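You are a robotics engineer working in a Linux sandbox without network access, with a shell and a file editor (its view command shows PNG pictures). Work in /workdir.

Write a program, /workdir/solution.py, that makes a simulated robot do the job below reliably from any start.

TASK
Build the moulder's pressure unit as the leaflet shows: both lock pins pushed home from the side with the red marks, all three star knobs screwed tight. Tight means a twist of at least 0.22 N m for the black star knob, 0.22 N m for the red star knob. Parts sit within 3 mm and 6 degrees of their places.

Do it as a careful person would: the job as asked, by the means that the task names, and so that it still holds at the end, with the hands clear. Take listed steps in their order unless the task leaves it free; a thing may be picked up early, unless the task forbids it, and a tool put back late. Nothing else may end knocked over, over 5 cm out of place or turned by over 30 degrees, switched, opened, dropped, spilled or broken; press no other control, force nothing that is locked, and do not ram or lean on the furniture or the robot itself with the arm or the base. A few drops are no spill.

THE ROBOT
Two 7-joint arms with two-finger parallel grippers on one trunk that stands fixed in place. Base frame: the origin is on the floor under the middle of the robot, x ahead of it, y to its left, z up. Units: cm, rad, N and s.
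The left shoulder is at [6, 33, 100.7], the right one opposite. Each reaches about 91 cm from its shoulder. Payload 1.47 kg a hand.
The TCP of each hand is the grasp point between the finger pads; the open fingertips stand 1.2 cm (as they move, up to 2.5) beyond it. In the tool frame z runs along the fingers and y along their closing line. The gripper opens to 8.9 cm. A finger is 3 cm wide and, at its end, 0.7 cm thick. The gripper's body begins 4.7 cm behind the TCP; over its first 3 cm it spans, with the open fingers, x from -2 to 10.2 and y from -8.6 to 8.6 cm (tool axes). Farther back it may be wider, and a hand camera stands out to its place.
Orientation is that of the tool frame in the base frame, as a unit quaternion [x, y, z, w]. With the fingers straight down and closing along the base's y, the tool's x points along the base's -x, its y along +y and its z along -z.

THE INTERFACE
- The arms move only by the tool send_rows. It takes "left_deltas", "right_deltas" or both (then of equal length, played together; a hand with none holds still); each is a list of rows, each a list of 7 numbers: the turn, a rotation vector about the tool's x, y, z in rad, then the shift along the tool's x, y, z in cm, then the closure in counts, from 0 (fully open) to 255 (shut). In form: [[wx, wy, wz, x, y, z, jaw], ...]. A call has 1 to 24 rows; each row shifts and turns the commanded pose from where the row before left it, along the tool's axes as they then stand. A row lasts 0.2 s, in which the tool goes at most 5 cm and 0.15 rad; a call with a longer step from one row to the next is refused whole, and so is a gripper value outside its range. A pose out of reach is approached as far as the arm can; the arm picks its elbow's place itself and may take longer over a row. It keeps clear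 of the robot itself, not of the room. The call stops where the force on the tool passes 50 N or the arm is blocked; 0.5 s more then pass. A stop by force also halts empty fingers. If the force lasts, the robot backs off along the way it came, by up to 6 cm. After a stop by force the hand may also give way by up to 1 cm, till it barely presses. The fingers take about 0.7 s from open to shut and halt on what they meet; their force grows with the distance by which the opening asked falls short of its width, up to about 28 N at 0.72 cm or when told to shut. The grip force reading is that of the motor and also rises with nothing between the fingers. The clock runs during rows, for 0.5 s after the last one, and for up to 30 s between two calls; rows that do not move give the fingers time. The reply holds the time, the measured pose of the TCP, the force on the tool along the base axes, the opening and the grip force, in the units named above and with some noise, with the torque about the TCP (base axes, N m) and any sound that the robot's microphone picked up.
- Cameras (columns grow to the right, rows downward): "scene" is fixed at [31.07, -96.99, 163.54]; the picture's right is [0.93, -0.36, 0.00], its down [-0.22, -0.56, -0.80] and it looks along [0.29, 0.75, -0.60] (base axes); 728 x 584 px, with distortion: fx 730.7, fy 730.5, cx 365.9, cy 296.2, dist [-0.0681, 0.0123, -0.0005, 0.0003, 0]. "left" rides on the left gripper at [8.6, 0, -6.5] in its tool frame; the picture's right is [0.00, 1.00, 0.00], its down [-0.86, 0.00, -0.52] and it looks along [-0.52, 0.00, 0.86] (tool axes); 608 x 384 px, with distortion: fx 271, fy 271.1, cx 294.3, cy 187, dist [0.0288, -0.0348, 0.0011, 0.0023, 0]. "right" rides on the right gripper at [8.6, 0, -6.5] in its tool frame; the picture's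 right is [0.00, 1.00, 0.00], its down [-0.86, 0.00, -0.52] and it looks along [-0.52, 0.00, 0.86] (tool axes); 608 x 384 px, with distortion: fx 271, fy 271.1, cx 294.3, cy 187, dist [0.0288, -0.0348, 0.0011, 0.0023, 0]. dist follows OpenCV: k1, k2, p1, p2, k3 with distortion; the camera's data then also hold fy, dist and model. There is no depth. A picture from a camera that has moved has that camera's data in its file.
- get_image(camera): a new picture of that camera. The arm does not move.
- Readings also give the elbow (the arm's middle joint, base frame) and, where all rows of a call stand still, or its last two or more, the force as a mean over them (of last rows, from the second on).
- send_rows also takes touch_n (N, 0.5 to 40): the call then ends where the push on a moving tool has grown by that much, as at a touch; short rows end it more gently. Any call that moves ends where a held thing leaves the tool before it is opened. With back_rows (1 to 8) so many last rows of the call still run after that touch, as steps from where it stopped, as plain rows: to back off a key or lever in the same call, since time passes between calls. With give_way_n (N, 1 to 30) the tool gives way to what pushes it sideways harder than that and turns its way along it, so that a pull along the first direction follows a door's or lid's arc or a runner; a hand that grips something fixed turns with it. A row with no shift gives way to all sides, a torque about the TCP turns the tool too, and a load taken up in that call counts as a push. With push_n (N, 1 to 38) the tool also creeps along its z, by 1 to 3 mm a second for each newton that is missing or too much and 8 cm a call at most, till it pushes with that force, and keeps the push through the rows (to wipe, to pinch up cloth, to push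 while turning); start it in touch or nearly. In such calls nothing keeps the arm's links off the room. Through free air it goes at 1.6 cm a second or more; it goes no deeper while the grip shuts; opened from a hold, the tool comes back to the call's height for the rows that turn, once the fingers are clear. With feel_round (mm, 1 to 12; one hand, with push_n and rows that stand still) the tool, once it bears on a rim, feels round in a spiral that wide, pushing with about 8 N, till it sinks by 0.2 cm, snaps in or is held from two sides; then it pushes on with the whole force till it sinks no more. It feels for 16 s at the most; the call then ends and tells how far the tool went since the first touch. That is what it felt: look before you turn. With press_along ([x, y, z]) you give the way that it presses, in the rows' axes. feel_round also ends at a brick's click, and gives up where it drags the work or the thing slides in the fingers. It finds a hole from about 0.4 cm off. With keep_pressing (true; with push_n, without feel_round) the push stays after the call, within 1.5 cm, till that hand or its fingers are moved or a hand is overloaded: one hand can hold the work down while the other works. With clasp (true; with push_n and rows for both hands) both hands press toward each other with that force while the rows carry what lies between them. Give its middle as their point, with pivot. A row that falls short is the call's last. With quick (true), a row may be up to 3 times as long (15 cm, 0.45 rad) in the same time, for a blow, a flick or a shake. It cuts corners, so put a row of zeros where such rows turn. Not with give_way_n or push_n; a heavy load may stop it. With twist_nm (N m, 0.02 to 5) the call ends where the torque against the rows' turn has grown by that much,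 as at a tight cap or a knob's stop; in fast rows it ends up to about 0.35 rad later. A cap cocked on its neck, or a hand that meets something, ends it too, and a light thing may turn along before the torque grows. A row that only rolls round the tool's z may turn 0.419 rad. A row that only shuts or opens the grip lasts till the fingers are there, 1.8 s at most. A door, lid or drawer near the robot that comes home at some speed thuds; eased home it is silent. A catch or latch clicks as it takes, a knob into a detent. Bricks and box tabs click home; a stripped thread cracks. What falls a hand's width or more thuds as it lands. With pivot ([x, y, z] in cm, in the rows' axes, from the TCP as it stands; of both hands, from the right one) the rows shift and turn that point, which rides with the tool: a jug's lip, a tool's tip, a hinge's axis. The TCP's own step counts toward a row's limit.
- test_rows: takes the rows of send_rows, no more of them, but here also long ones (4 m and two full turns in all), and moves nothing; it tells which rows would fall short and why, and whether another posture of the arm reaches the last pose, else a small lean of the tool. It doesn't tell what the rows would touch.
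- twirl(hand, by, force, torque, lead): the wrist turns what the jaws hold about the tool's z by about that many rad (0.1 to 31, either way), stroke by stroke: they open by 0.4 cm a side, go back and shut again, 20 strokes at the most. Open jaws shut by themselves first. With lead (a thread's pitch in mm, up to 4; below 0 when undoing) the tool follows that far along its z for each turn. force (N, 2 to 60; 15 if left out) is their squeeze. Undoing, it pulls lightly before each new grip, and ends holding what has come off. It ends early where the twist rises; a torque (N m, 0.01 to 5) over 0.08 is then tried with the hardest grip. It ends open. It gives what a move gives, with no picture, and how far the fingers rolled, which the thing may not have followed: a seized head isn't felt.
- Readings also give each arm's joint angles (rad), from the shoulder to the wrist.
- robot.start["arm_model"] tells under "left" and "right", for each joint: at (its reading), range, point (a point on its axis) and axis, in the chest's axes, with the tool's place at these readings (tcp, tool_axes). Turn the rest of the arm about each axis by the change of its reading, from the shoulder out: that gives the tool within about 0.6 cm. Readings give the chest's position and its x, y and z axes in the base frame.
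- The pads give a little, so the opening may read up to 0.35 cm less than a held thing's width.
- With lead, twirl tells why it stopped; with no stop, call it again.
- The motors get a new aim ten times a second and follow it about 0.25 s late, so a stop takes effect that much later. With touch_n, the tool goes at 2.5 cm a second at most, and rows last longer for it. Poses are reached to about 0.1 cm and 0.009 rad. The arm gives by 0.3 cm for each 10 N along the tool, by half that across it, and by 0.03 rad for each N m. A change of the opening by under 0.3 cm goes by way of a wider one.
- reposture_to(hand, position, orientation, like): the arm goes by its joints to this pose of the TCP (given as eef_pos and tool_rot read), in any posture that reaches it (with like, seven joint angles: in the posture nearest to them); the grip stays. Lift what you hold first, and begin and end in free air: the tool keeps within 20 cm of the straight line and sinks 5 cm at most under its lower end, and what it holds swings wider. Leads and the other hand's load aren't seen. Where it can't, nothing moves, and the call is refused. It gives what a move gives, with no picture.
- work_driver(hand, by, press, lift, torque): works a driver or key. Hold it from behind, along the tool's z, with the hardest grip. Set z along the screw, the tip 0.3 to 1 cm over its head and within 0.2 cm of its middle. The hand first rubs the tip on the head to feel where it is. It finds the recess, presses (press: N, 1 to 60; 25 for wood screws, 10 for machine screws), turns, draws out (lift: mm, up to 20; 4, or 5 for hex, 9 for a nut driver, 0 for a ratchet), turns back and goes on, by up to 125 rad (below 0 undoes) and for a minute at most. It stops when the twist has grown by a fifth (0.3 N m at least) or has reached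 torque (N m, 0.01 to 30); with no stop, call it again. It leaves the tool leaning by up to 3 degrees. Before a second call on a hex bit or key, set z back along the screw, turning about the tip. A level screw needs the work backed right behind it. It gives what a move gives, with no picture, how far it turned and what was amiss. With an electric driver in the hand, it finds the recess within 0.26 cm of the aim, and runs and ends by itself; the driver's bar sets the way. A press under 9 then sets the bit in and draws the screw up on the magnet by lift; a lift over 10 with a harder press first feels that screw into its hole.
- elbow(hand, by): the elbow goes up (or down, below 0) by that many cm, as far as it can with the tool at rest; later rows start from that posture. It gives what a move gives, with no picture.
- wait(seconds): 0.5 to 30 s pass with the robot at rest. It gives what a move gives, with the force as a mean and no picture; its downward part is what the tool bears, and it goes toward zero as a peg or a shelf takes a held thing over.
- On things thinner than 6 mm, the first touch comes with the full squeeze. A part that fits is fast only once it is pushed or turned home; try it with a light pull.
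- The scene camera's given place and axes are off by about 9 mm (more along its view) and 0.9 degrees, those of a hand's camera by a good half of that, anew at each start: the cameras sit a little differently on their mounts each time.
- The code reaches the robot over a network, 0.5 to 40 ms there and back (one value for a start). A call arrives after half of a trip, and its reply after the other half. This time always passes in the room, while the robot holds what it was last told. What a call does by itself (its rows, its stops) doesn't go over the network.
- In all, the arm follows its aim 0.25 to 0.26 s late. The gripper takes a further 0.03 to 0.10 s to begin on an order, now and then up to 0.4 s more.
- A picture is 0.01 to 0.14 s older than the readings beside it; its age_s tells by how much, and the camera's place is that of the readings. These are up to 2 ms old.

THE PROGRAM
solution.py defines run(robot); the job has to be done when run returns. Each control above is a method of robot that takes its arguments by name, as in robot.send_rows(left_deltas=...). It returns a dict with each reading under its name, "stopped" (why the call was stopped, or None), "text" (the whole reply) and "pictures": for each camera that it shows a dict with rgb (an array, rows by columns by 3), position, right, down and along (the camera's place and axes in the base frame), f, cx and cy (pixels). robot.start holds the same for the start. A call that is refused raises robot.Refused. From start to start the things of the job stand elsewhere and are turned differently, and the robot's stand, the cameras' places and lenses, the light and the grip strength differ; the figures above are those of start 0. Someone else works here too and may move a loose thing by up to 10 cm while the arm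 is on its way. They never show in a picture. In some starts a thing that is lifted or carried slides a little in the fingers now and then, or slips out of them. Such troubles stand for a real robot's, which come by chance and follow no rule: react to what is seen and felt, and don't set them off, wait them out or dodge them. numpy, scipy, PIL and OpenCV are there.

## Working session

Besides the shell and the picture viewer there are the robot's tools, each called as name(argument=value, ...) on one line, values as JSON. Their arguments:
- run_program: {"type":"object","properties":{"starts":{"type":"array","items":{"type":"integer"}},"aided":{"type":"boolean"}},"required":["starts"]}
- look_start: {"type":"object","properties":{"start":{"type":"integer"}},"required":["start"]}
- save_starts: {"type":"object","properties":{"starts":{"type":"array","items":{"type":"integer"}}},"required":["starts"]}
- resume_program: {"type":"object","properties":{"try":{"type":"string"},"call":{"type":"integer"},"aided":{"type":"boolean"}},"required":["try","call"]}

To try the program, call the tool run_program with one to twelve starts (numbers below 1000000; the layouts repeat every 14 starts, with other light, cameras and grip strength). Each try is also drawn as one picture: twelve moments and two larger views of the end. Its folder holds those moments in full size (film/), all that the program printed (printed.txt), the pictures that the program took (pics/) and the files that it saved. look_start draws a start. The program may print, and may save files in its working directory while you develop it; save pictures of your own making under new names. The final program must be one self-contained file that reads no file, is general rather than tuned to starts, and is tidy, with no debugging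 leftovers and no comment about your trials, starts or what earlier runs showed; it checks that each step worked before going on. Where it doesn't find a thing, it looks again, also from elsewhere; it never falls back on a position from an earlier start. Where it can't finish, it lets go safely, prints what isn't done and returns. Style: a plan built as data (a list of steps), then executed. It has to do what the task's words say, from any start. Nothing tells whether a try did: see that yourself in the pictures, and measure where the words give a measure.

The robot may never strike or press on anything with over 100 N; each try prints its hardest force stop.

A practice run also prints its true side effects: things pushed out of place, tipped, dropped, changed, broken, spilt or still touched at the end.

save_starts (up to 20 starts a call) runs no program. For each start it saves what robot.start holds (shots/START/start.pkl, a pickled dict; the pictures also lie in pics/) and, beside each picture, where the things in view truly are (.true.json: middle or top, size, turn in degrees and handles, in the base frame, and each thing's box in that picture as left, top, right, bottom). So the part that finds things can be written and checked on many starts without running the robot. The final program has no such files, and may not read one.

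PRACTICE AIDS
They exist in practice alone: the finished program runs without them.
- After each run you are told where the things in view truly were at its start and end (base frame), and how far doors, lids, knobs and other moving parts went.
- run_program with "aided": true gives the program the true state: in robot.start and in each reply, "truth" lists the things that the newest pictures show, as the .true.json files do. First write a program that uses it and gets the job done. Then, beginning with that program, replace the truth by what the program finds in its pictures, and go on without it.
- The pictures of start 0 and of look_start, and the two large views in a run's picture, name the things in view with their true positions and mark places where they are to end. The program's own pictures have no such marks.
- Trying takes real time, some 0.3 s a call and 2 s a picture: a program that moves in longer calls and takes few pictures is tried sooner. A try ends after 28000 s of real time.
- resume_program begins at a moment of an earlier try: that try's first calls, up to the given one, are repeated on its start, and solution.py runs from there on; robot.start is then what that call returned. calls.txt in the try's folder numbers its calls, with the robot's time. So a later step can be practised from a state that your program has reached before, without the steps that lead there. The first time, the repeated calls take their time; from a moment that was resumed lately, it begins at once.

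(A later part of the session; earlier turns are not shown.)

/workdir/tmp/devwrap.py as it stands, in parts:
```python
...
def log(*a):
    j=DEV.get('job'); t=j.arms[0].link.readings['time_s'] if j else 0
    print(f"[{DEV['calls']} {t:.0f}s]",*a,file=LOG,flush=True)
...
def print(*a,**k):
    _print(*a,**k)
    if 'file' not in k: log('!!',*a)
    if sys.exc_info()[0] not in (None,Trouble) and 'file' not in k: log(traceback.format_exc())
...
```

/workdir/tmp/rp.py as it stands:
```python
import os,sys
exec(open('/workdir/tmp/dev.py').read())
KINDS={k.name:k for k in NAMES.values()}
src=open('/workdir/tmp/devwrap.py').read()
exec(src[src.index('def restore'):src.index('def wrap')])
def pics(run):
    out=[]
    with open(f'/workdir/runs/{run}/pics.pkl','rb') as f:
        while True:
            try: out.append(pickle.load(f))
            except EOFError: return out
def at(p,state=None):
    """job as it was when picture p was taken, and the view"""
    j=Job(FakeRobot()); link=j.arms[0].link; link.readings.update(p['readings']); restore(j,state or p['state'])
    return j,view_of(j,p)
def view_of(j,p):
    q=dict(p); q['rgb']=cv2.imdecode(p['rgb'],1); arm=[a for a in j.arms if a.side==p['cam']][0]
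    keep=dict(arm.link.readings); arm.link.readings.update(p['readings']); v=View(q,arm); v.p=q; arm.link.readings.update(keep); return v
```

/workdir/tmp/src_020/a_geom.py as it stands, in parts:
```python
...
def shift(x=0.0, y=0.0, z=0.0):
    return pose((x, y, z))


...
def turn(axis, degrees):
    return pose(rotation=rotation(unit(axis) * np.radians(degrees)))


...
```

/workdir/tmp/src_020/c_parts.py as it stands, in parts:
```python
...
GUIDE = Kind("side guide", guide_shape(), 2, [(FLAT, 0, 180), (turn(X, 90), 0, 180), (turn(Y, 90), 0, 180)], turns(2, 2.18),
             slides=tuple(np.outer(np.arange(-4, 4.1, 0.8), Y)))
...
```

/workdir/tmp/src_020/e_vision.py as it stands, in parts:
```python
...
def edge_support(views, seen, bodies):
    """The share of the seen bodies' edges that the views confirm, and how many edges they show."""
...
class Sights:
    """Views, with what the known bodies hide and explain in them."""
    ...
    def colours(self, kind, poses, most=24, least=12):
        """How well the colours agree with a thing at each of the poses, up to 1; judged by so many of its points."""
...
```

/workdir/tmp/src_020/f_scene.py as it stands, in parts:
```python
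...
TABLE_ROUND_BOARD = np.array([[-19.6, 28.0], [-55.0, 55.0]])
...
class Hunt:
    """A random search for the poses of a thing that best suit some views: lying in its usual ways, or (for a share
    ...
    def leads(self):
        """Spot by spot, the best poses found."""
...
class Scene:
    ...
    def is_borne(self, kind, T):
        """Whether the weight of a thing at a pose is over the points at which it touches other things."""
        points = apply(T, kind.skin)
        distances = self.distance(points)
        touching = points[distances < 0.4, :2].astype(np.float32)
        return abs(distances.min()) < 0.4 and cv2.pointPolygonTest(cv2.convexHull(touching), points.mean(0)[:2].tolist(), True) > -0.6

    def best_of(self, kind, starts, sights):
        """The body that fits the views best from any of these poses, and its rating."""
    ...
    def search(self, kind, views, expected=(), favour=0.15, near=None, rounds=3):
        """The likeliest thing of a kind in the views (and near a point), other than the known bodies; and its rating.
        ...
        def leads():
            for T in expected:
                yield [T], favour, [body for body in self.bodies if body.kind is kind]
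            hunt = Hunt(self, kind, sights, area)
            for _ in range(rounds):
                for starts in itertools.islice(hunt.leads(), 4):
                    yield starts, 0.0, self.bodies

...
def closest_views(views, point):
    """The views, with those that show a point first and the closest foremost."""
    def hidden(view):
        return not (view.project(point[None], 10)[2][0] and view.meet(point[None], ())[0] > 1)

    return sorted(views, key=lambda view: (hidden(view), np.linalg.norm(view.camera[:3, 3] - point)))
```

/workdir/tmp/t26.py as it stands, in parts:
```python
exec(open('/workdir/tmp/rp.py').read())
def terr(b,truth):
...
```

View /workdir/tmp/b.png

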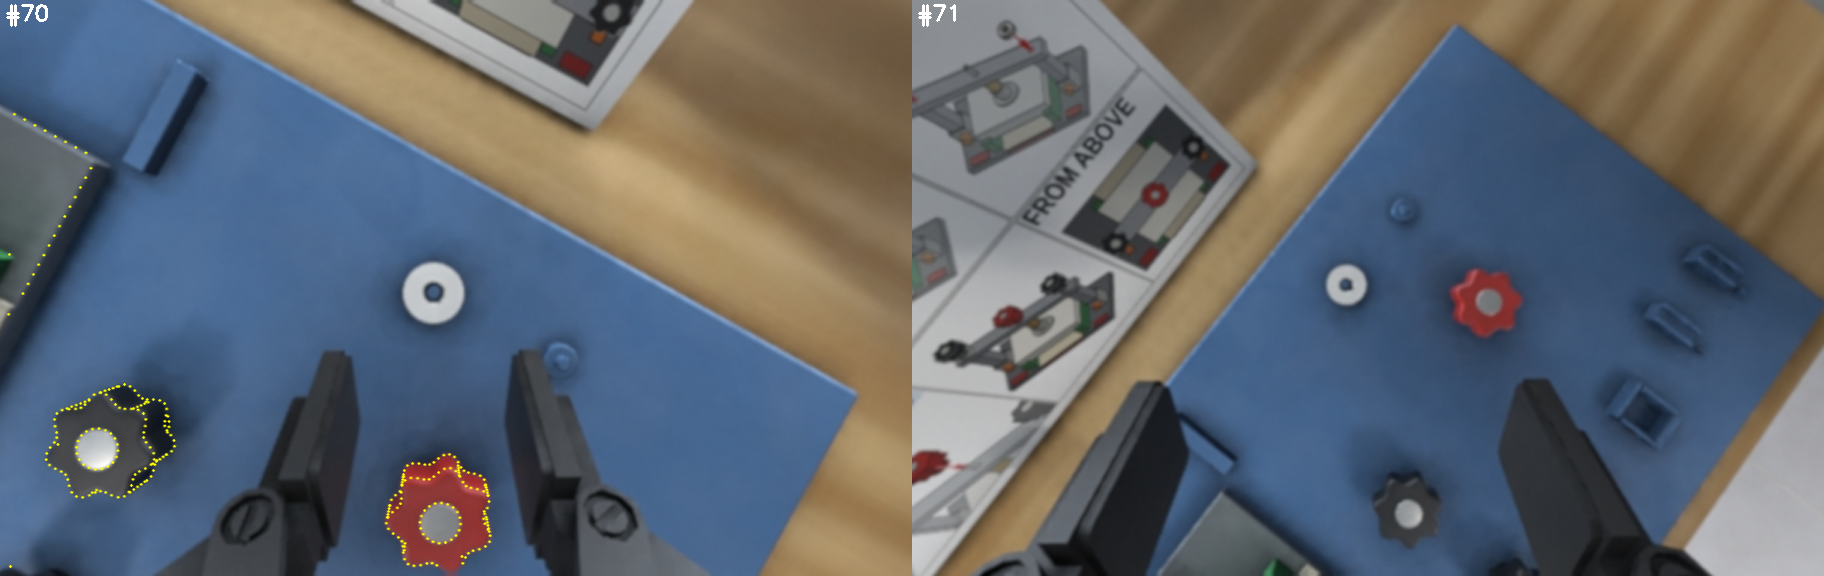

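View /workdir/tmp/a.png

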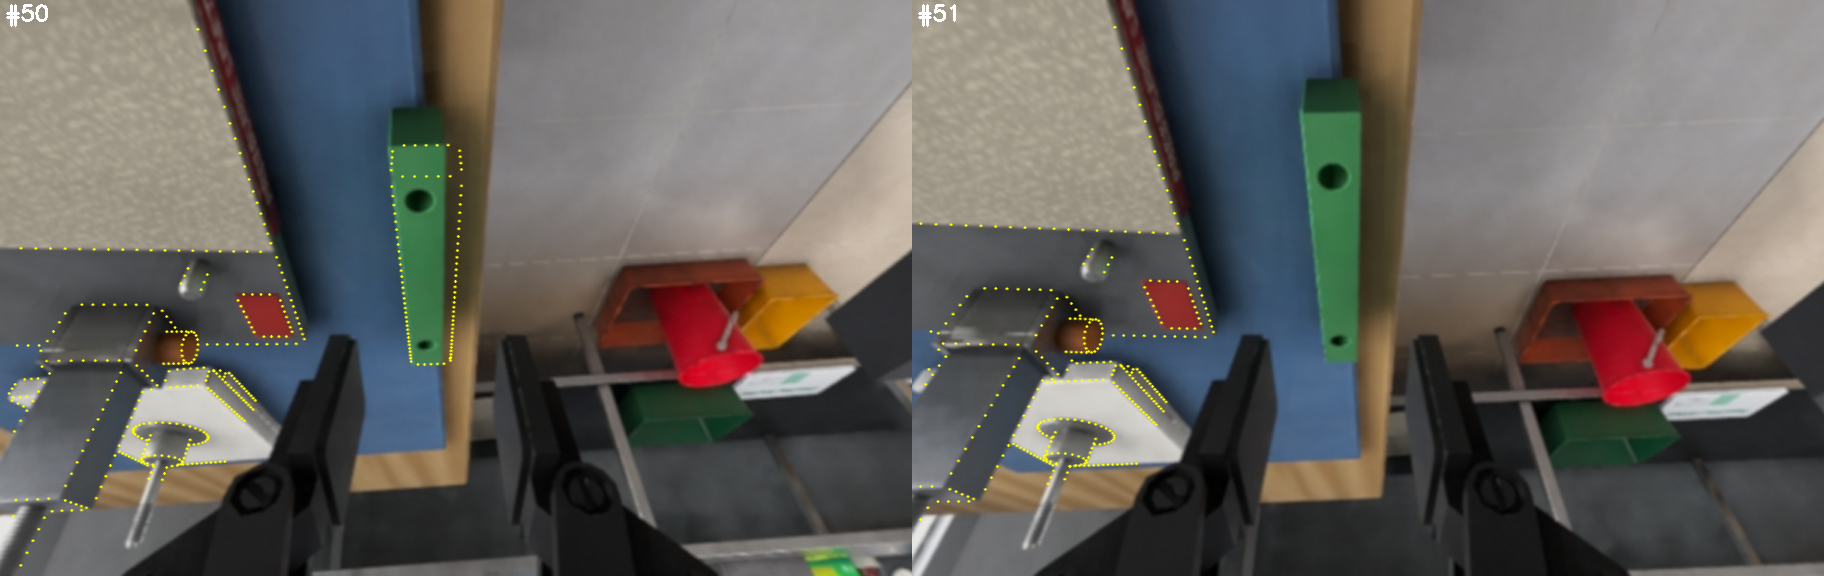

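```bash
cd /workdir && python - <<'EOF'
import re,glob,collections,numpy as np
R=collections.defaultdict(list)
for f in glob.glob('runs/0[12][09]_start*/log.txt'):
    L=open(f).read().split('\n')
    for a,b in zip(L,L[1:]):
        if ' pick ' in a and 'search' in b:
            m=re.search(r'search (.*?) #\d+ ([\d.]+)',b); R[m[1]].append(float(m[2]))
for k,v in R.items(): print(k,len(v),np.percentile(v,[0,5,15,50,100]).round(2))
# pecks and other statistics
P=collections.defaultdict(list)
for f in glob.glob('runs/020_start*/log.txt'):
    n=0;name=None
    for l in open(f):
        if '==' in l: name=re.sub(r' \d real.*| real.*','',l.split('== ')[1].split(' ',1)[1]).strip()
        if 'press_in False' in l: n+=1
        if 'press_in True' in l: P[name].append(n); n=0
for k,v in P.items(): print(k,v)
EOF
grep -h "tighten" runs/020_start*/log.txt | awk '{print $4, $(NF-1), $NF}' | tr '\n' ';'; echo; grep -h "inspect out" runs/020_start*/log.txt | awk '{printf "%s ",$NF}'
```

```text
upright 38 [0.74 0.76 0.81 0.87 0.97]
lock pin 35 [0.74 0.75 0.78 0.83 0.93]
side guide 43 [0.66 0.77 0.89 0.94 1.01]
pressure plate 16 [0.89 0.93 0.94 0.98 1.02]
gap sleeve 18 [0.32 0.62 0.72 0.76 0.91]
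bridge bar 21 [0.88 0.9  0.93 0.96 1.02]
washer 35 [0.6  0.85 0.9  0.95 1.01]
black star knob 33 [0.5  0.72 0.89 0.96 1.02]
red star knob 18 [0.59 0.62 0.72 0.89 1.01]
stand upright [1, 0, 0, 3, 1, 0, 2, 0, 0, 0, 0, 0, 1, 1, 1, 1, 0, 0, 0, 0]
push in lock pin [0, 0, 0, 0, 0, 0, 0, 0, 1, 0, 0, 0, 0, 0, 0, 0, 0, 0, 0, 0]
put on side guide [1, 0, 0, 0, 0, 0, 0, 0, 0, 0, 0, 0, 0, 0, 0, 0, 1, 0, 0, 0, 1]
lay in the pressure plate [0, 0, 0, 0, 1, 0, 0, 0, 0, 0]
put on the gap sleeve [0, 0, 0, 0, 0, 0, 0, 0, 0, 0]
put on the bridge bar [0, 0, 0, 0, 0, 0, 0, 0, 0, 0]
put on washer [0, 0, 0, 0, 0, 0, 0, 0, 0, 0, 0, 1, 0, 0, 0, 0, 0, 0, 0]
screw on black star knob [0, 0, 0, 0, 0, 0, 0, 0, 0, 0, 0, 0, 1, 0, 1, 3, 0, 0, 0, 0]
screw on the red star knob [0, 0, 0, 3, 0, 0, 0, 0, 0, 0]
True 0.25 0.38];True 0.19 0.33];True 0.17 0.47];True 0.29 0.39];True 0.31 0.32];True 0.27 0.36];True 0.27 0.47];True 0.23 0.31];True 0.32 0.42];True 0.32 0.36];True 0.2 0.37];True 0.31 0.39];True 0.3 0.36];True 0.29 0.39];True 0.23 0.46];True 0.22 0.39];True 0.31 0.37];True 0.16 0.33];True 0.31 0.36];True 0.3 0.41];True 0.23 0.42];True 0.28 0.32];True 0.5 ];True 0.16 0.36];True 0.24 0.34];True 0.27 0.31];True 0.29 0.46];
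1.45 0.01 1.50 0.02 0.13 0.25 1.65 0.06 1.64 0.01 0.06 0.18 0.02 1.83 0.05 1.78 0.02 -0.19 0.23 0.10 0.18 0.03 1.68 0.02 1.76 0.03 0.25 0.06 0.09 1.70 0.01 1.73 0.03 0.07 0.08 1.71 0.03 1.72 0.04 0.05 0.17 0.06 1.68 0.03 1.65 0.04 0.07 0.07 1.69 0.03 1.64 0.03 0.11 0.09 1.80 -0.12 1.69 0.06 -0.16 0.05 0.18 0.00 1.79 0.05 1.64 0.04 0.16 0.04 0.08 
```

```bash
cd /workdir && cat src/e_vision.py
```

```text
# ---------------------------------------------------------------- seeing

CAMERA = frame((8.6, 0, -6.46), (-0.516, 0, 0.8565), (-1, 0, 0))

# Bounds of log(red / green), log(blue / green) and log(brightness), with the board scaled to BOARD_RGB.
BOARD_RGB = np.array([73.0, 100.0, 135.0])
COLOURS = {
    "blue": [(-0.36, -0.23), (0.24, 0.34), (4.0, 5.0)],
    "beige": [(-0.01, 0.06), (-0.11, -0.06), (5.0, 5.4)],
    "grey": [(-0.08, 0.0), (0.01, 0.08), (4.4, 4.95)],
    "white": [(-0.05, 0.03), (-0.03, 0.03), (5.2, 6.0)],
    "silver": [(-0.13, -0.01), (0.03, 0.16), (4.75, 5.5)],
    "slate": [(-0.2, 0.03), (-0.03, 0.2), (3.9, 5.5)],
    "steel": [(-0.08, 0.06), (-0.08, 0.07), (4.2, 6.0)],
    "black": [(-0.12, 0.08), (-0.06, 0.14), (2.0, 4.45)],
    "green": [(-1.5, -0.35), (-0.8, -0.15), (3.0, 5.2)],
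    "red": [(0.5, 2.0), (-0.25, 0.2), (3.4, 5.1)],
    "orange": [(0.38, 0.7), (-1.6, -0.42), (3.9, 5.1)],
    "brass": [(-0.15, 0.38), (-2.0, -0.47), (3.0, 5.4)],
}


class Body:
    """A thing with a pose, in the room or on the body or hand that carries it."""

    def __init__(self, kind, local, parent=None):
        self.kind, self.local, self.parent = kind, local, parent

    def pose_in(self, view=None):
        return self.local if self.parent is None else self.parent.pose_in(view) @ self.local

    def rides_on(self, other):
        return self is other or isinstance(self.parent, Body) and self.parent.rides_on(other)

    def attach(self, parent):
        place = self.pose_in()
        self.parent, self.local = parent, place if parent is None else inverse(parent.pose_in()) @ place

    def slack(self, degrees, cm, about=None):
        """How far the pose may be off: turns about and shifts along the axes of a frame (else the room's)."""
        place = self.pose_in()
        T = inverse(place) @ (pose(place[:3, 3]) if about is None else about)
        R = T[:3, :3]
        return np.block([[R, np.zeros((3, 3))], [skew(T[:3, 3]) @ R, R]]) * np.r_[np.radians(degrees), cm]


def joined(*slacks):
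    return np.linalg.cholesky(sum(slack @ slack.T for slack in slacks) + 1e-12 * np.eye(6))


def passing(shape, T, eye, ways):
    """The rays from eye that come near a shape at pose T."""
    offset = apply(T, shape.middle) - eye
    return np.flatnonzero(offset @ offset - (ways @ offset) ** 2 < (shape.radius + 0.2) ** 2)


class View:
    """A picture from a hand's camera, with the lens's distortion taken out."""

    def __init__(self, picture, arm):
        self.arm = arm
        axes = Rotation.from_matrix(np.column_stack([picture["right"], picture["down"], picture["along"]])).as_matrix()
        self.tool = pose(arm.tool[:3, 3], axes @ CAMERA[:3, :3].T)
        self.focal = np.array([picture["f"], picture.get("fy", picture["f"])])
        self.centre = np.array([picture["cx"], picture["cy"]])
        self.size = np.array(picture["rgb"].shape[1::-1])
        matrix = np.vstack([np.column_stack([np.diag(self.focal), self.centre]), Z])
        maps = cv2.initUndistortRectifyMap(matrix, np.array(picture.get("dist", np.zeros(5)), float), None, matrix,
                                           tuple(map(int, self.size)), cv2.CV_32FC1)
        smooth = cv2.GaussianBlur(picture["rgb"].astype(np.float32), (0, 0), 0.6)
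        self.image = np.maximum(cv2.remap(smooth, *maps, cv2.INTER_LANCZOS4, borderMode=cv2.BORDER_REPLICATE), 0)
        self.images = [self.image]
        self.fingers = finger_shape(arm.opening)
        self.maps = {}
        coarse = self.image[::4, ::4].reshape(-1, 3)
        bluish = coarse[(coarse[:, 2] > 1.3 * coarse[:, 0]) & (coarse[:, 2] > 1.12 * coarse[:, 1]) & (coarse[:, 2] > 60)]
        if len(bluish) > 0.08 * len(coarse):
            arm.board_colours.append(np.median(bluish, axis=0))

    @property
    def camera(self):
        return self.arm.camera.pose_in(self)

    def against(self, other):
        """This view with only those edges that the other shows at the same pixels: the edges of what is in the hand."""
        view = copy.copy(self)
        view.images = [self.image, other.image]
        return view

    def project(self, points, border=0):
        """Pixels and depths of points (n, 3) in the room, and which of them lie in the picture."""
        back = inverse(self.camera)
        seen = back[:3, :3] @ points.T + back[:3, 3:]
        column, row = pixels = seen[:2] / np.maximum(seen[2], 0.1) * self.focal[:, None] + self.centre[:, None]
        inside = (np.minimum(column, row) >= border) & (column <= self.size[0] - 1 - border) & (row <= self.size[1] - 1 - border)
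        return pixels.T, seen[2], inside & (seen[2] > 2)

    def likeness(self, colour):
        """For each pixel, from 0 to 1: how well it has the colour."""
        if not self.maps:
            gain = BOARD_RGB / np.median(self.arm.board_colours or [BOARD_RGB], axis=0)
            red, green, blue = cv2.split(np.log(self.image * gain.astype(np.float32) + 8))
            self.maps[None] = red - green, blue - green, (red + green + blue) / 3
        if colour not in self.maps:
            self.maps[colour] = np.exp(-sum(((np.clip(value, *bounds) - value) / soft) ** 2 for value, bounds, soft
                                            in zip(self.maps[None], COLOURS[colour], (0.04, 0.04, 0.15))))
        return self.maps[colour]

    def meet(self, targets, bodies, own=None):
        """Where the ray to each target (1) first meets the fingers or the bodies, or infinity."""
        eye = self.camera[:3, 3]
        first, ways = np.full(len(targets), np.inf), unit(targets - eye)
        things = [(self.fingers, self.tool, 0.1)] + [(b.kind.shape, b.pose_in(self), -0.03 if b is own else 0.06) for b in bodies]
        for shape, T, grow in things:
            near = passing(shape, T, eye, ways)
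            if len(near):
                back = inverse(T)
                first[near] = np.minimum(first[near], shape.entry(apply(back, eye), apply(back, targets[near]), grow).min(0))
        return first

    def depths(self, bodies):
        """For every fourth pixel: the depth of the fingers or the bodies."""
        grid = np.stack(np.meshgrid(*[np.arange(1.5, n + 1.5, 4) for n in self.size]), -1)
        flat = (grid.reshape(-1, 2) - self.centre) / self.focal
        return self.meet(apply(self.camera, np.column_stack([flat, np.ones(len(flat))])), bodies).reshape(grid.shape[:2])

    def edges(self, body, bodies):
        """The body's edges that show: points in the room, pixels, normals in the picture, trust, and the
        change of each edge's place (pixels along its normal) with a shift of its point."""
        T, camera = body.pose_in(self), self.camera
        points, ways, trust = body.kind.shape.edges_from(apply(inverse(T), camera[:3, 3]))
        points, ways = apply(T, points), ways @ T[:3, :3].T
        pixels, depth, keep = self.project(points, 5)
        keep[keep] = self.meet(points[keep], {body, *bodies}, body) > 1
        pixels, depth = pixels[keep], depth[keep]
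        flow = (camera[:3, :2] * self.focal - camera[:3, 2:3] * (pixels - self.centre)[:, None]) / depth[:, None, None]
        normals = unit(np.einsum("ni,nij->nj", ways[keep], flow))[:, ::-1] * [-1, 1]
        return points[keep], pixels, normals, trust[keep], np.einsum("nij,nj->ni", flow, normals)

    def stray_edges(self, bodies):
        """For each pixel: its edge's strength times the cosine and sine of twice its normal's angle; weakened where
        the bodies have an edge."""
        dx, dy = (cv2.Sobel(self.image, cv2.CV_32F, *order, scale=1 / 8) for order in ((1, 0), (0, 1)))
        field = np.dstack([(dx * dx - dy * dy).sum(2), 2 * (dx * dy).sum(2)])
        size, weight = np.sqrt(np.linalg.norm(field, axis=2)), np.ones(field.shape[:2], np.float32)
        for body in bodies:
            _, pixels, normals, _, _ = self.edges(body, bodies)
            strokes = pixels[:, None] + 6 * body.kind.shape.spacing * normals[:, None, ::-1] * [[1, -1], [-1, 1]]
            cv2.polylines(weight, np.rint(strokes).astype(np.int32), False, 0.1, 4)
        return field * (weight / (size * (size + 12) + 1e-6))[..., None]

    def contrast(self, pixels, normals, reach):
        """The strength of edges across each normal, every half pixel out to reach on both sides."""
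        steps = np.arange(-reach - 1, reach + 1.1, 0.5)
        line = pixels[:, None] + steps[:, None] * normals[:, None]
        along = (normals[:, ::-1] * [1, -1])[:, None]
        colours = np.array([[cv2.remap(image, (line + k * along).astype(np.float32), None, cv2.INTER_CUBIC, borderMode=cv2.BORDER_REPLICATE)
                             for k in (-1, 0, 1)] for image in self.images]).mean(1)
        return np.linalg.norm(colours[:, :, 2:] - colours[:, :, :-2], axis=-1).min(0)


def nearest_edges(contrast, reach):
    """Offset (pixels) and strength of the likeliest edge in each row of contrast."""
    steps = np.arange(-reach, reach + 0.1, 0.5)
    before, here, after = contrast[:, :-2], contrast[:, 1:-1], contrast[:, 2:]
    merit = (here >= after) * (here > before) * np.sqrt(here) * np.exp(-(steps / reach) ** 2)
    pick = np.arange(len(merit)), merit.argmax(1)
    offsets = steps[pick[1]] + 0.25 * (before[pick] - after[pick]) / np.minimum(before[pick] - 2 * here[pick] + after[pick], -1e-6)
    found = merit.max(1) > 0
    return np.where(found, offsets, reach), here[pick] * found


def best_jump(J, trust, contrast, reach, state):
    """The step, tried at random, that brings the most edges onto contrast."""
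    merit = ndimage.gaussian_filter1d(contrast / (contrast + 20), 1.0, axis=1)
    merit -= merit.mean(1, keepdims=True)
    merit[:, [0, -1]] = 0
    spread = np.linalg.cholesky(np.linalg.inv(np.eye(len(state)) + 8 * J.T @ J / (len(J) * reach ** 2)))
    random, best = np.random.default_rng(0), np.zeros(len(state))
    for size in (1.0, 0.7, 0.4, 0.2):
        trials = best + size * random.normal(size=(300, len(state))) @ spread.T
        trials[0] = best
        columns = np.clip(np.rint(2 * (trials @ J.T + reach) + 1).astype(int), 0, merit.shape[1] - 1)
        best = trials[np.argmax(merit[np.arange(len(J)), columns] @ trust - 0.5 * ((trials + state) ** 2).sum(1))]
    return best


def fit(views, seen, slacks, bodies=(), jumps=(), reaches=(3, 2, 1.5, 1.5)):
    """Move the bodies (or cameras) in slacks till the edges of the seen bodies lie on those in the views."""
    expected, state = [body.local for body in slacks], np.zeros(6 * len(slacks))
    for stage, reach in enumerate((*jumps, *reaches)):
        rows, trusts, contrasts = [], [], []
        for view, body in itertools.product(views, seen):
            points, pixels, normals, trust, gradient = view.edges(body, bodies)
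            if len(points) < 5:
                continue
            J = np.zeros((len(points), len(state)))
            for k, (free, slack) in enumerate(slacks.items()):
                sign = body.rides_on(free) - (free is view.arm.camera)
                if sign:
                    T = free.pose_in(view)
                    local = gradient @ T[:3, :3]
                    J[:, 6 * k:6 * k + 6] = sign * np.hstack([np.cross(apply(inverse(T), points), local), local]) @ slack
            rows.append(J)
            trusts.append(trust)
            contrasts.append(view.contrast(pixels, normals, reach))
        if not rows:
            return
        J, trust, contrast = np.vstack(rows), np.concatenate(trusts), np.vstack(contrasts)
        if stage < len(jumps):
            state += best_jump(J, trust, contrast, reach, state)
        else:
            offsets, strength = nearest_edges(contrast, reach)
            weights = trust ** 2 * np.clip((strength - 3) / 15, 0, 1) / (1 + (offsets / (0.6 * reach)) ** 2) ** 2
            state += np.linalg.solve(J.T @ (J * weights[:, None]) + np.eye(len(state)), J.T @ (weights * offsets) - state)
        for k, (free, slack) in enumerate(slacks.items()):
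            free.local = expected[k] @ nudge(slack @ state[6 * k:6 * k + 6])


def edge_support(views, seen, bodies):
    """The share of the seen bodies' edges that the views confirm, and how many edges they show."""
    confirmed = shown = 0.0
    for view, body in itertools.product(views, seen):
        _, pixels, normals, trust, _ = view.edges(body, bodies)
        if len(trust) >= 5:
            offsets, strength = nearest_edges(view.contrast(pixels, normals, 2), 2)
            confirmed += trust ** 2 @ (np.clip(strength / 12, 0, 1) * np.exp(-offsets ** 2))
            shown += trust @ trust
    return confirmed / max(shown, 8), shown


def spread_out(points, count):
    """So many of the points, each as far as can be from those before it."""
    picked, apart = [], np.linalg.norm(points - points.mean(0), axis=1)
    for _ in range(count):
        picked.append(points[apart.argmax()])
        distance = np.linalg.norm(points - picked[-1], axis=1)
        apart = distance if len(picked) == 1 else np.minimum(apart, distance)
    return np.array(picked)


class Template:
    """What a shape shows from each of many sides: points inside it with their colours, and points on its edges."""

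    def __init__(self, shape):
        random, count = np.random.default_rng(0), np.arange(120)
        heights = 1 - (count + 0.5) / 60
        self.sides = np.array([np.sqrt(1 - z ** 2) * heading(137.5 * k) + z * Z for k, z in zip(count, heights)])
        self.colours = list(dict.fromkeys(filter(None, shape.colours)))
        paints = np.array([self.colours.index(colour) if colour else -1 for colour in shape.colours])
        solids = random.choice(len(paints), 400, p=unit(np.sqrt(shape.halves.prod(1))) ** 2 / 2 + 0.5 / len(paints))
        cores = shape.centres[solids] + np.maximum(shape.halves[solids] - 0.2, 0.05) * random.uniform(-1, 1, (400, 3))
        cores = cores[shape.distance(cores) < -np.minimum(0.15, 0.5 * shape.halves[solids].min(1))]
        rows = []
        for side in self.sides:
            eye = shape.middle + 30 * side
            paint = paints[shape.entry(eye, cores).argmin(0)]
            odds = (paint >= 0) / np.sqrt(np.bincount(paint + 1)[paint + 1])
            inner = random.choice(len(cores), 24, p=odds / odds.sum())
            points, ways, trust = shape.edges_from(eye)
            odds = np.cumsum(trust ** 2 * ~shape.hides(eye, points, -0.03))
            rim = np.searchsorted(odds, (np.arange(32) + 0.5) / 32 * odds[-1])
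            rows.append((cores[inner], paint[inner], points[rim], points[rim] + 0.2 * ways[rim]))
        self.inner, self.paint, self.rim, self.beside = map(np.array, zip(*rows))


@functools.cache
def template_of(kind):
    return Template(kind.shape)


class Sights:
    """Views, with what the known bodies hide and explain in them."""

    def __init__(self, views, bodies):
        self.views, self.bodies = views, bodies
        self.depths = {view: view.depths(bodies) for view in views}
        self.stray_edges = functools.cache(lambda view: view.stray_edges(bodies))

    def find(self, view, points):
        """Rows, columns and pixels of points (..., 3) in a view, and which of them show."""
        pixels, depth, shown = view.project(points.reshape(-1, 3))
        column, row = ((pixels.T + 0.5) * shown).astype(int)
        shown &= depth < np.minimum(self.depths[view][row // 4, column // 4] + 0.1, 45)
        return [values.reshape(points.shape[:-1] + values.shape[1:]) for values in (row, column, pixels, shown)]

    def mean(self, points, picture):
        """For each point: the mean of picture(view) over the views in which it shows."""
        total, count = np.zeros((2, len(points)))
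        for view in self.views:
            row, column, _, shown = self.find(view, points)
            total += shown * picture(view)[row, column]
            count += shown
        return total / np.maximum(count, 1)

    def sides(self, kind, poses):
        """For each view: the poses that it has in sight, and from which side it sees each."""
        middles = poses[:, :3] @ np.r_[kind.shape.middle, 1]
        for view in self.views:
            near = np.flatnonzero(view.project(middles, -8 * kind.shape.radius)[2])
            towards = np.einsum("nij,ni->nj", poses[near, :3, :3], view.camera[:3, 3] - middles[near])
            yield view, near, (towards @ template_of(kind).sides.T).argmax(1)

    def colours(self, kind, poses, most=24, least=12):
        """How well the colours agree with a thing at each of the poses, up to 1; judged by so many of its points."""
        template, (total, count) = template_of(kind), np.zeros((2, len(poses)))
        for view, near, side in self.sides(kind, poses):
            row, column, _, shown = self.find(view, apply_each(poses[near], template.inner[side, :most]))
            likeness = np.array([view.likeness(colour) for colour in template.colours])
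            total[near] += (shown * likeness[template.paint[side, :most], row, column]).sum(1)
            count[near] += shown.sum(1)
        return total / np.maximum(count, least)

    def edges(self, kind, poses, blur):
        """How well the edges that nothing known explains, blurred so much, agree with a thing at each of the poses."""
        template, (total, count) = template_of(kind), np.zeros((2, len(poses)))
        for view, near, side in self.sides(kind, poses):
            row, column, pixels, shown = self.find(view, apply_each(poses[near], template.rim[side]))
            dx, dy = np.moveaxis(view.project(apply_each(poses[near], template.beside[side]).reshape(-1, 3))[0].reshape(pixels.shape) - pixels, -1, 0)
            field = np.hypot(1, blur) * cv2.GaussianBlur(self.stray_edges(view), (0, 0), blur)[row, column]
            along = (field[..., 0] * (dy * dy - dx * dx) - field[..., 1] * 2 * dx * dy) / (dx * dx + dy * dy + 0.05)
            total[near] += (shown * along.clip(-0.1, 0.7)).sum(1)
            count[near] += shown.sum(1)
        return np.maximum(total, 0) / (count + 16)

    def clutter(self, view):
        """For each pixel: how many unexplained edges lie round it."""
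        return cv2.GaussianBlur(np.linalg.norm(cv2.GaussianBlur(self.stray_edges(view), (0, 0), 1.5), axis=2), (0, 0), 7)
```

```bash
cd /workdir && grep -l crack runs/0*/log.txt; grep -h "tighten" runs/020_start*/log.txt | cut -c1-150 | awk 'NR%3==2'; for f in runs/020_start*/log.txt; do grep -B3 "press_in False" $f | grep "held\|press_in False" | cut -c1-150 | sed "s|^|${f:14:3} |"; done | head -60
```

```text
[620 997s]   tighten True [-0.01  0.06  0.09  0.13  0.12  0.19  0.19  0.33]
[753 1209s]   tighten True [-0.01  0.11  0.12  0.2   0.22  0.17  0.24  0.18  0.16  0.21  0.29  0.3   0.31  0.32]
[639 1012s]   tighten True [-0.05  0.14  0.23  0.31]
[625 994s]   tighten True [0.02 0.19 0.25 0.24 0.17 0.2  0.37]
[595 892s]   tighten True [-0.02  0.13  0.17  0.29  0.39]
[601 912s]   tighten True [0.01 0.09 0.2  0.18 0.22 0.31 0.37]
[635 990s]   tighten True [0.02 0.12 0.11 0.17 0.25 0.24 0.33 0.29 0.25 0.32 0.31 0.21 0.26 0.21 0.19 0.19 0.26 0.3  0.41]
[642 1004s]   tighten True [0.02 0.12 0.18 0.21 0.18 0.25 0.29 0.34 0.31 0.18 0.5 ]
[622 980s]   tighten True [-0.02  0.12  0.08  0.15  0.17  0.18  0.27  0.27  0.31]
100 [273 424s]   held #53 0.66 d[-0.04 -0.03  0.02] r[-0.1 -0.5  0.1] err[-0.06  0.07 -0.07] t0/1 y0.1 open 1.59
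100 [277 431s]   press_in False off [-0.06  0.04  2.7 ] F [ 0.9  1.1 -0.4] M [ 0.02 -0.01 -0.03]
101 [95 175s]   held #22 0.86 d[-0.02  0.04 -0.01] r[-0.5 -0.2 -0. ] err[-0.03 -0.03 -0.06] t0/0 y0.4 open 2.6
101 [99 182s]   press_in False off [0.07 0.12 3.92] F [ 0.4  0.4 -0.6] M [-0.03  0.01  0.01]
103 [243 387s]   held #45 0.75 d[0. 0. 0.] r[-0.1  0.1 -0. ] err[-0.05  0.02 -0.13] t0/4 y0.3 open 1.57
103 [247 394s]   press_in False off [0.02 0.01 2.63] F [ 0.1 -0.3 -0.7] M [ 0.02 -0.01  0.01]
104 [135 221s]   held #29 0.67 d[ 0.   -0.   -0.01] r[-0.   0.2  0. ] err[-0.15  0.04 -0.3 ] t90/91 open 1.35
104 [139 228s]   press_in False off [-3.66  0.37  0.06] F [ 0.3 -0.2 -1. ] M [ 0.    0.   -0.01]
104 [331 547s]   held #63 0.55 d[-0.    0.06  0.01] r[ 0.3  0.6 -0.3] err[ 0.08 -0.08 -0.01] t1/1 y0.0 open 2.39
104 [335 555s]   press_in False off [ 0.02 -0.03  1.91] F [ 0.5  0.3 -2.8] M [-0.04  0.05 -0.01]
105 [390 611s]   held #67 0.76 d[-0.02 -0.03  0.  ] r[0.1 0.2 0. ] err[-0.    0.04  0.01] t0/2 open 2.6
105 [394 619s]   press_in False off [0.06 0.07 2.74] F [-0.7 -0.1  0.7] M [-0.01  0.    0.03]
105 [545 864s]   held #84 0.68 d[-0.03  0.04  0.02] r[ 0.  -0.2  0.1] err[-0.07 -0.13  0.12] t0/3 open 4.27
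105 [549 874s]   press_in False off [0.03 0.06 1.92] F [ 0.4 -0.9  0. ] M [0.01 0.03 0.  ]
106 [70 125s]   held #18 0.80 d[-0.08  0.07 -0.02] r[ 0.4 -0.5  0.2] err[-0.02  0.06 -0.04] t1/1 y0.5 open 2.61
106 [74 133s]   press_in False off [0.   0.08 4.  ] F [-0.5 -0.4 -0.9] M [ 0.01  0.   -0.02]
106 [109 180s]   held #24 0.81 d[-0.03  0.04 -0.02] r[ 0.4 -1.   0.2] err[-0.09  0.   -0.12] t1/2 y-0.0 open 1.79
106 [113 186s]   press_in False off [ 0.05 -0.    3.94] F [-0.4  0.7 -1.4] M [-0.01  0.04  0.  ]
106 [520 774s]   held #79 0.80 d[-0.01  0.01 -0.03] r[-0.1  0.4 -0. ] err[-0.08  0.01 -0.  ] t1/0 open 4.2
106 [524 782s]   press_in False off [0.   0.04 1.93] F [ 0.3  0.3 -0.6] M [0.01 0.   0.  ]
107 [98 169s]   held #22 0.82 d[-0.02  0.05 -0.01] r[-0.1 -0.7  0.1] err[-0.09 -0.08 -0.07] t1/1 y-0.0 open 1.81
107 [102 176s]   press_in False off [ 0.1  -0.19  3.93] F [ 0.4  0.5 -0.3] M [-0.01 -0.01  0.01]
107 [109 182s]   held #24 0.82 d[-0.01  0.01  0.01] r[ 0.3 -0.5  0.1] err[-0.03 -0.08 -0.05] t1/1 y0.0 open 1.81
107 [113 189s]   press_in False off [-0.04 -0.09  3.92] F [-0.1  0.1 -1.1] M [ 0.03 -0.02 -0.02]
107 [120 195s]   held #26 0.79 d[-0.03  0.   -0.02] r[-0.1 -0.2 -0.1] err[-0.04 -0.06 -0.07] t0/1 y0.1 open 1.81
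107 [124 202s]   press_in False off [0.19 0.03 3.91] F [ 1.2  0.1 -1.4] M [-0.02 -0.02  0.02]
108 [68 123s]   held #17 0.81 d[-0.15  0.07  0.12] r[ 0.8 -1.4 -0.3] err[-0.06  0.12 -0.13] t2/1 y0.1 open 2.6
108 [72 130s]   press_in False off [-0.09 -0.05  3.96] F [-1.2  0.8 -2.3] M [ 0.    0.02 -0.01]
108 [79 136s]   held #19 0.84 d[-0.01  0.    0.01] r[-0.  0.  0.] err[-0.05  0.07 -0.15] t0/0 y-0.3 open 2.6
108 [83 144s]   press_in False off [ 0.01 -0.04  4.1 ] F [-0.7  0.  -1.5] M [0.01 0.02 0.02]
108 [660 1026s]   held #89 0.89 d[ 0.02 -0.04  0.03] r[-0.1  0.2 -0.1] err[0.01 0.07 0.07] t0/3 open 4.25
108 [664 1034s]   press_in False off [ 0.14 -0.    1.94] F [ 0.5 -0.6 -0.2] M [0.01 0.   0.05]
108 [671 1041s]   held #91 0.90 d[0. 0. 0.] r[-0.1  0.1 -0.1] err[-0.05  0.09  0.07] t1/3 open 4.25
108 [675 1049s]   press_in False off [-0.04 -0.18  1.81] F [-0.6 -0.8 -0.1] M [0.   0.02 0.  ]
108 [682 1055s]   held #93 0.90 d[-0.  0.  0.] r[-0.1  0.1 -0.1] err[0.02 0.05 0.1 ] t0/2 open 4.25
108 [686 1064s]   press_in False off [-0.09 -0.13  1.83] F [0.2 0.8 0.3] M [ 0.   -0.02  0.03]
109 [71 129s]   held #18 0.81 d[ 0.01 -0.    0.01] r[-0.2  0.3 -0. ] err[-0.02 -0.03  0.03] t0/0 y-0.2 open 2.6
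109 [75 135s]   press_in False off [-0.01  0.06  3.94] F [-1.1  0.1 -1. ] M [ 0.   -0.03 -0.01]
109 [107 176s]   held #24 0.77 d[-0.02  0.02 -0.01] r[-0.1 -0.  -0.1] err[-0.1   0.02 -0.01] t0/1 y-0.2 open 2.6
109 [111 182s]   press_in False off [0.17 0.03 4.12] F [-0.6 -0.8 -0.6] M [ 0.03  0.   -0.01]
109 [442 674s]   held #79 0.78 d[-0.03  0.02 -0.05] r[-0.1  0.3 -0.1] err[-0.04  0.01 -0.03] t0/0 open 4.19
109 [446 682s]   press_in False off [ 0.03 -0.11  2.13] F [ 1.  -0.1 -0.5] M [-0.03  0.01  0.  ]
109 [453 690s]   held #81 0.79 d[ 0.01  0.   -0.01] r[-0.1  0.2 -0. ] err[ 0.02  0.01 -0.05] t0/0 open 4.19
109 [457 699s]   press_in False off [-0.11 -0.11  1.92] F [-0.5  0.3 -0.3] M [ 0.01  0.02 -0.01]
109 [464 705s]   held #83 0.79 d[ 0.01  0.   -0.01] r[-0.1  0.2 -0. ] err[ 0.02 -0.01 -0.03] t0/1 open 4.19
109 [468 714s]   press_in False off [ 0.   -0.09  1.93] F [ 0.9  0.6 -0.4] M [-0.04 -0.02 -0.01]
110 [71 127s]   held #18 0.77 d[-0.03  0.01  0.  ] r[-0.  -0.1 -0.1] err[0.02 0.1  0.03] t0/0 y0.2 open 2.59
110 [75 135s]   press_in False off [ 0.01 -0.04  3.86] F [0.8 0.4 0.4] M [0.   0.02 0.  ]
110 [240 376s]   held #47 0.69 d[ 0.  0. -0.] r[0. 0. 0.] err[0.1  0.02 0.02] t0/1 y-0.0 open 1.62
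110 [244 383s]   press_in False off [-0.16 -0.15  2.79] F [ 0.8 -0.6  0.4] M [0.02 0.   0.01]
```

```bash
cd /workdir && export OMP_NUM_THREADS=1 OPENBLAS_NUM_THREADS=1 && cat > tmp/t47.py <<'EOF'
exec(open('/workdir/tmp/rp.py').read())
P=pics('020_start104'); j,_=at(P[16]); S=j.scene
V=[view_of(j,P[n]) for n in (0,1,2,3,8,9,10,11)]
g=[b for b in S.bodies if b.kind is GUIDE and b.local[0,3]<56][0]; print(g.local[:3,3],g.local[:3,2]); S.bodies.remove(g)
T=shift(53.6,25.8,75)@turn(Z,-2)
si=Sights(V,[S.board,*S.bodies])
for T0 in (T,g.local):
    b,r=S.best_of(GUIDE,[T0],si); print(r,b.local[:3,3],b.local[:3,2],S.is_borne(GUIDE,b.local),edge_support(closest_views(V,b.local[:3,3])[:4],[b],S.bodies),si.colours(GUIDE,b.local[None]))
h=Hunt(S,GUIDE,si,S.board.local[:2,3:]+TABLE_ROUND_BOARD)
for k in range(3):
    st=next(h.leads()); print([(T[:3,3].round(1).tolist(),round(T[2,2],1)) for T in st]); b,r=S.best_of(GUIDE,st,si); print(r,b.local[:3,3],b.local[:3,2])
for n in (50,51):
    j,v=at(P[n]); S=j.scene; g=[b for b in S.bodies if b.kind is GUIDE and b.local[0,3]<56][0]; S.bodies.remove(g); si=Sights([v],[S.board,*S.bodies])
    for T0 in (T,g.local):
        b,r=S.best_of(GUIDE,[T0],si); print(n,r,b.local[:3,3],b.local[:3,2],si.colours(GUIDE,b.local[None]))
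EOF
python tmp/t47.py
```

```text
[52.23 26.22 75.8 ] [ 1.   -0.03 -0.05]
0.7956300760708542 [53.5  25.77 74.98] [-0.01 -0.    1.  ] True (np.float64(0.8107729165353273), np.float64(315.25)) [1.]
0.47640540319523034 [52.2  26.26 75.56] [ 0.99 -0.03 -0.1 ] False (np.float64(0.7672283575074188), np.float64(314.25)) [0.97]
[([53.5, 25.7, 75.0], np.float64(1.0)), ([52.2, 26.1, 75.8], np.float64(0.0)), ([54.6, 28.4, 75.8], np.float64(0.2)), ([55.0, 28.8, 78.6], np.float64(0.3)), ([52.5, 28.4, 76.3], np.float64(0.0)), ([52.5, 28.2, 78.4], np.float64(0.1))]
0.7800072127894481 [52.23 26.22 75.81] [ 1.   -0.03 -0.05]
[([53.5, 25.7, 75.0], np.float64(1.0)), ([52.3, 26.0, 75.8], np.float64(0.0)), ([53.4, 25.8, 75.1], np.float64(1.0)), ([52.4, 26.1, 76.2], np.float64(0.0)), ([54.6, 25.6, 75.9], np.float64(0.1)), ([54.6, 25.8, 75.7], np.float64(0.1))]
0.7793447555292005 [52.23 26.22 75.82] [ 1.   -0.03 -0.05]
[([53.5, 25.7, 75.0], np.float64(1.0)), ([52.2, 25.9, 75.8], np.float64(0.0)), ([55.0, 28.5, 78.5], np.float64(0.3)), ([52.3, 28.0, 75.6], np.float64(0.1)), ([52.3, 28.1, 75.8], np.float64(0.1)), ([53.3, 25.7, 75.1], np.float64(1.0))]
0.7871895824461307 [53.5  25.77 74.98] [-0.01 -0.    1.  ]
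50 0.8095299747743152 [53.48 25.7  75.09] [0.   0.01 1.  ] [0.96]
50 0.5579616307074029 [52.19 27.01 76.02] [ 1.   -0.04 -0.03] [0.79]
51 0.42546828736344877 [53.5  25.63 75.18] [-0.01  0.02  1.  ] [0.66]
51 0.0 [5.96 2.39 1.3 ] [0. 0. 1.] [0.]
```

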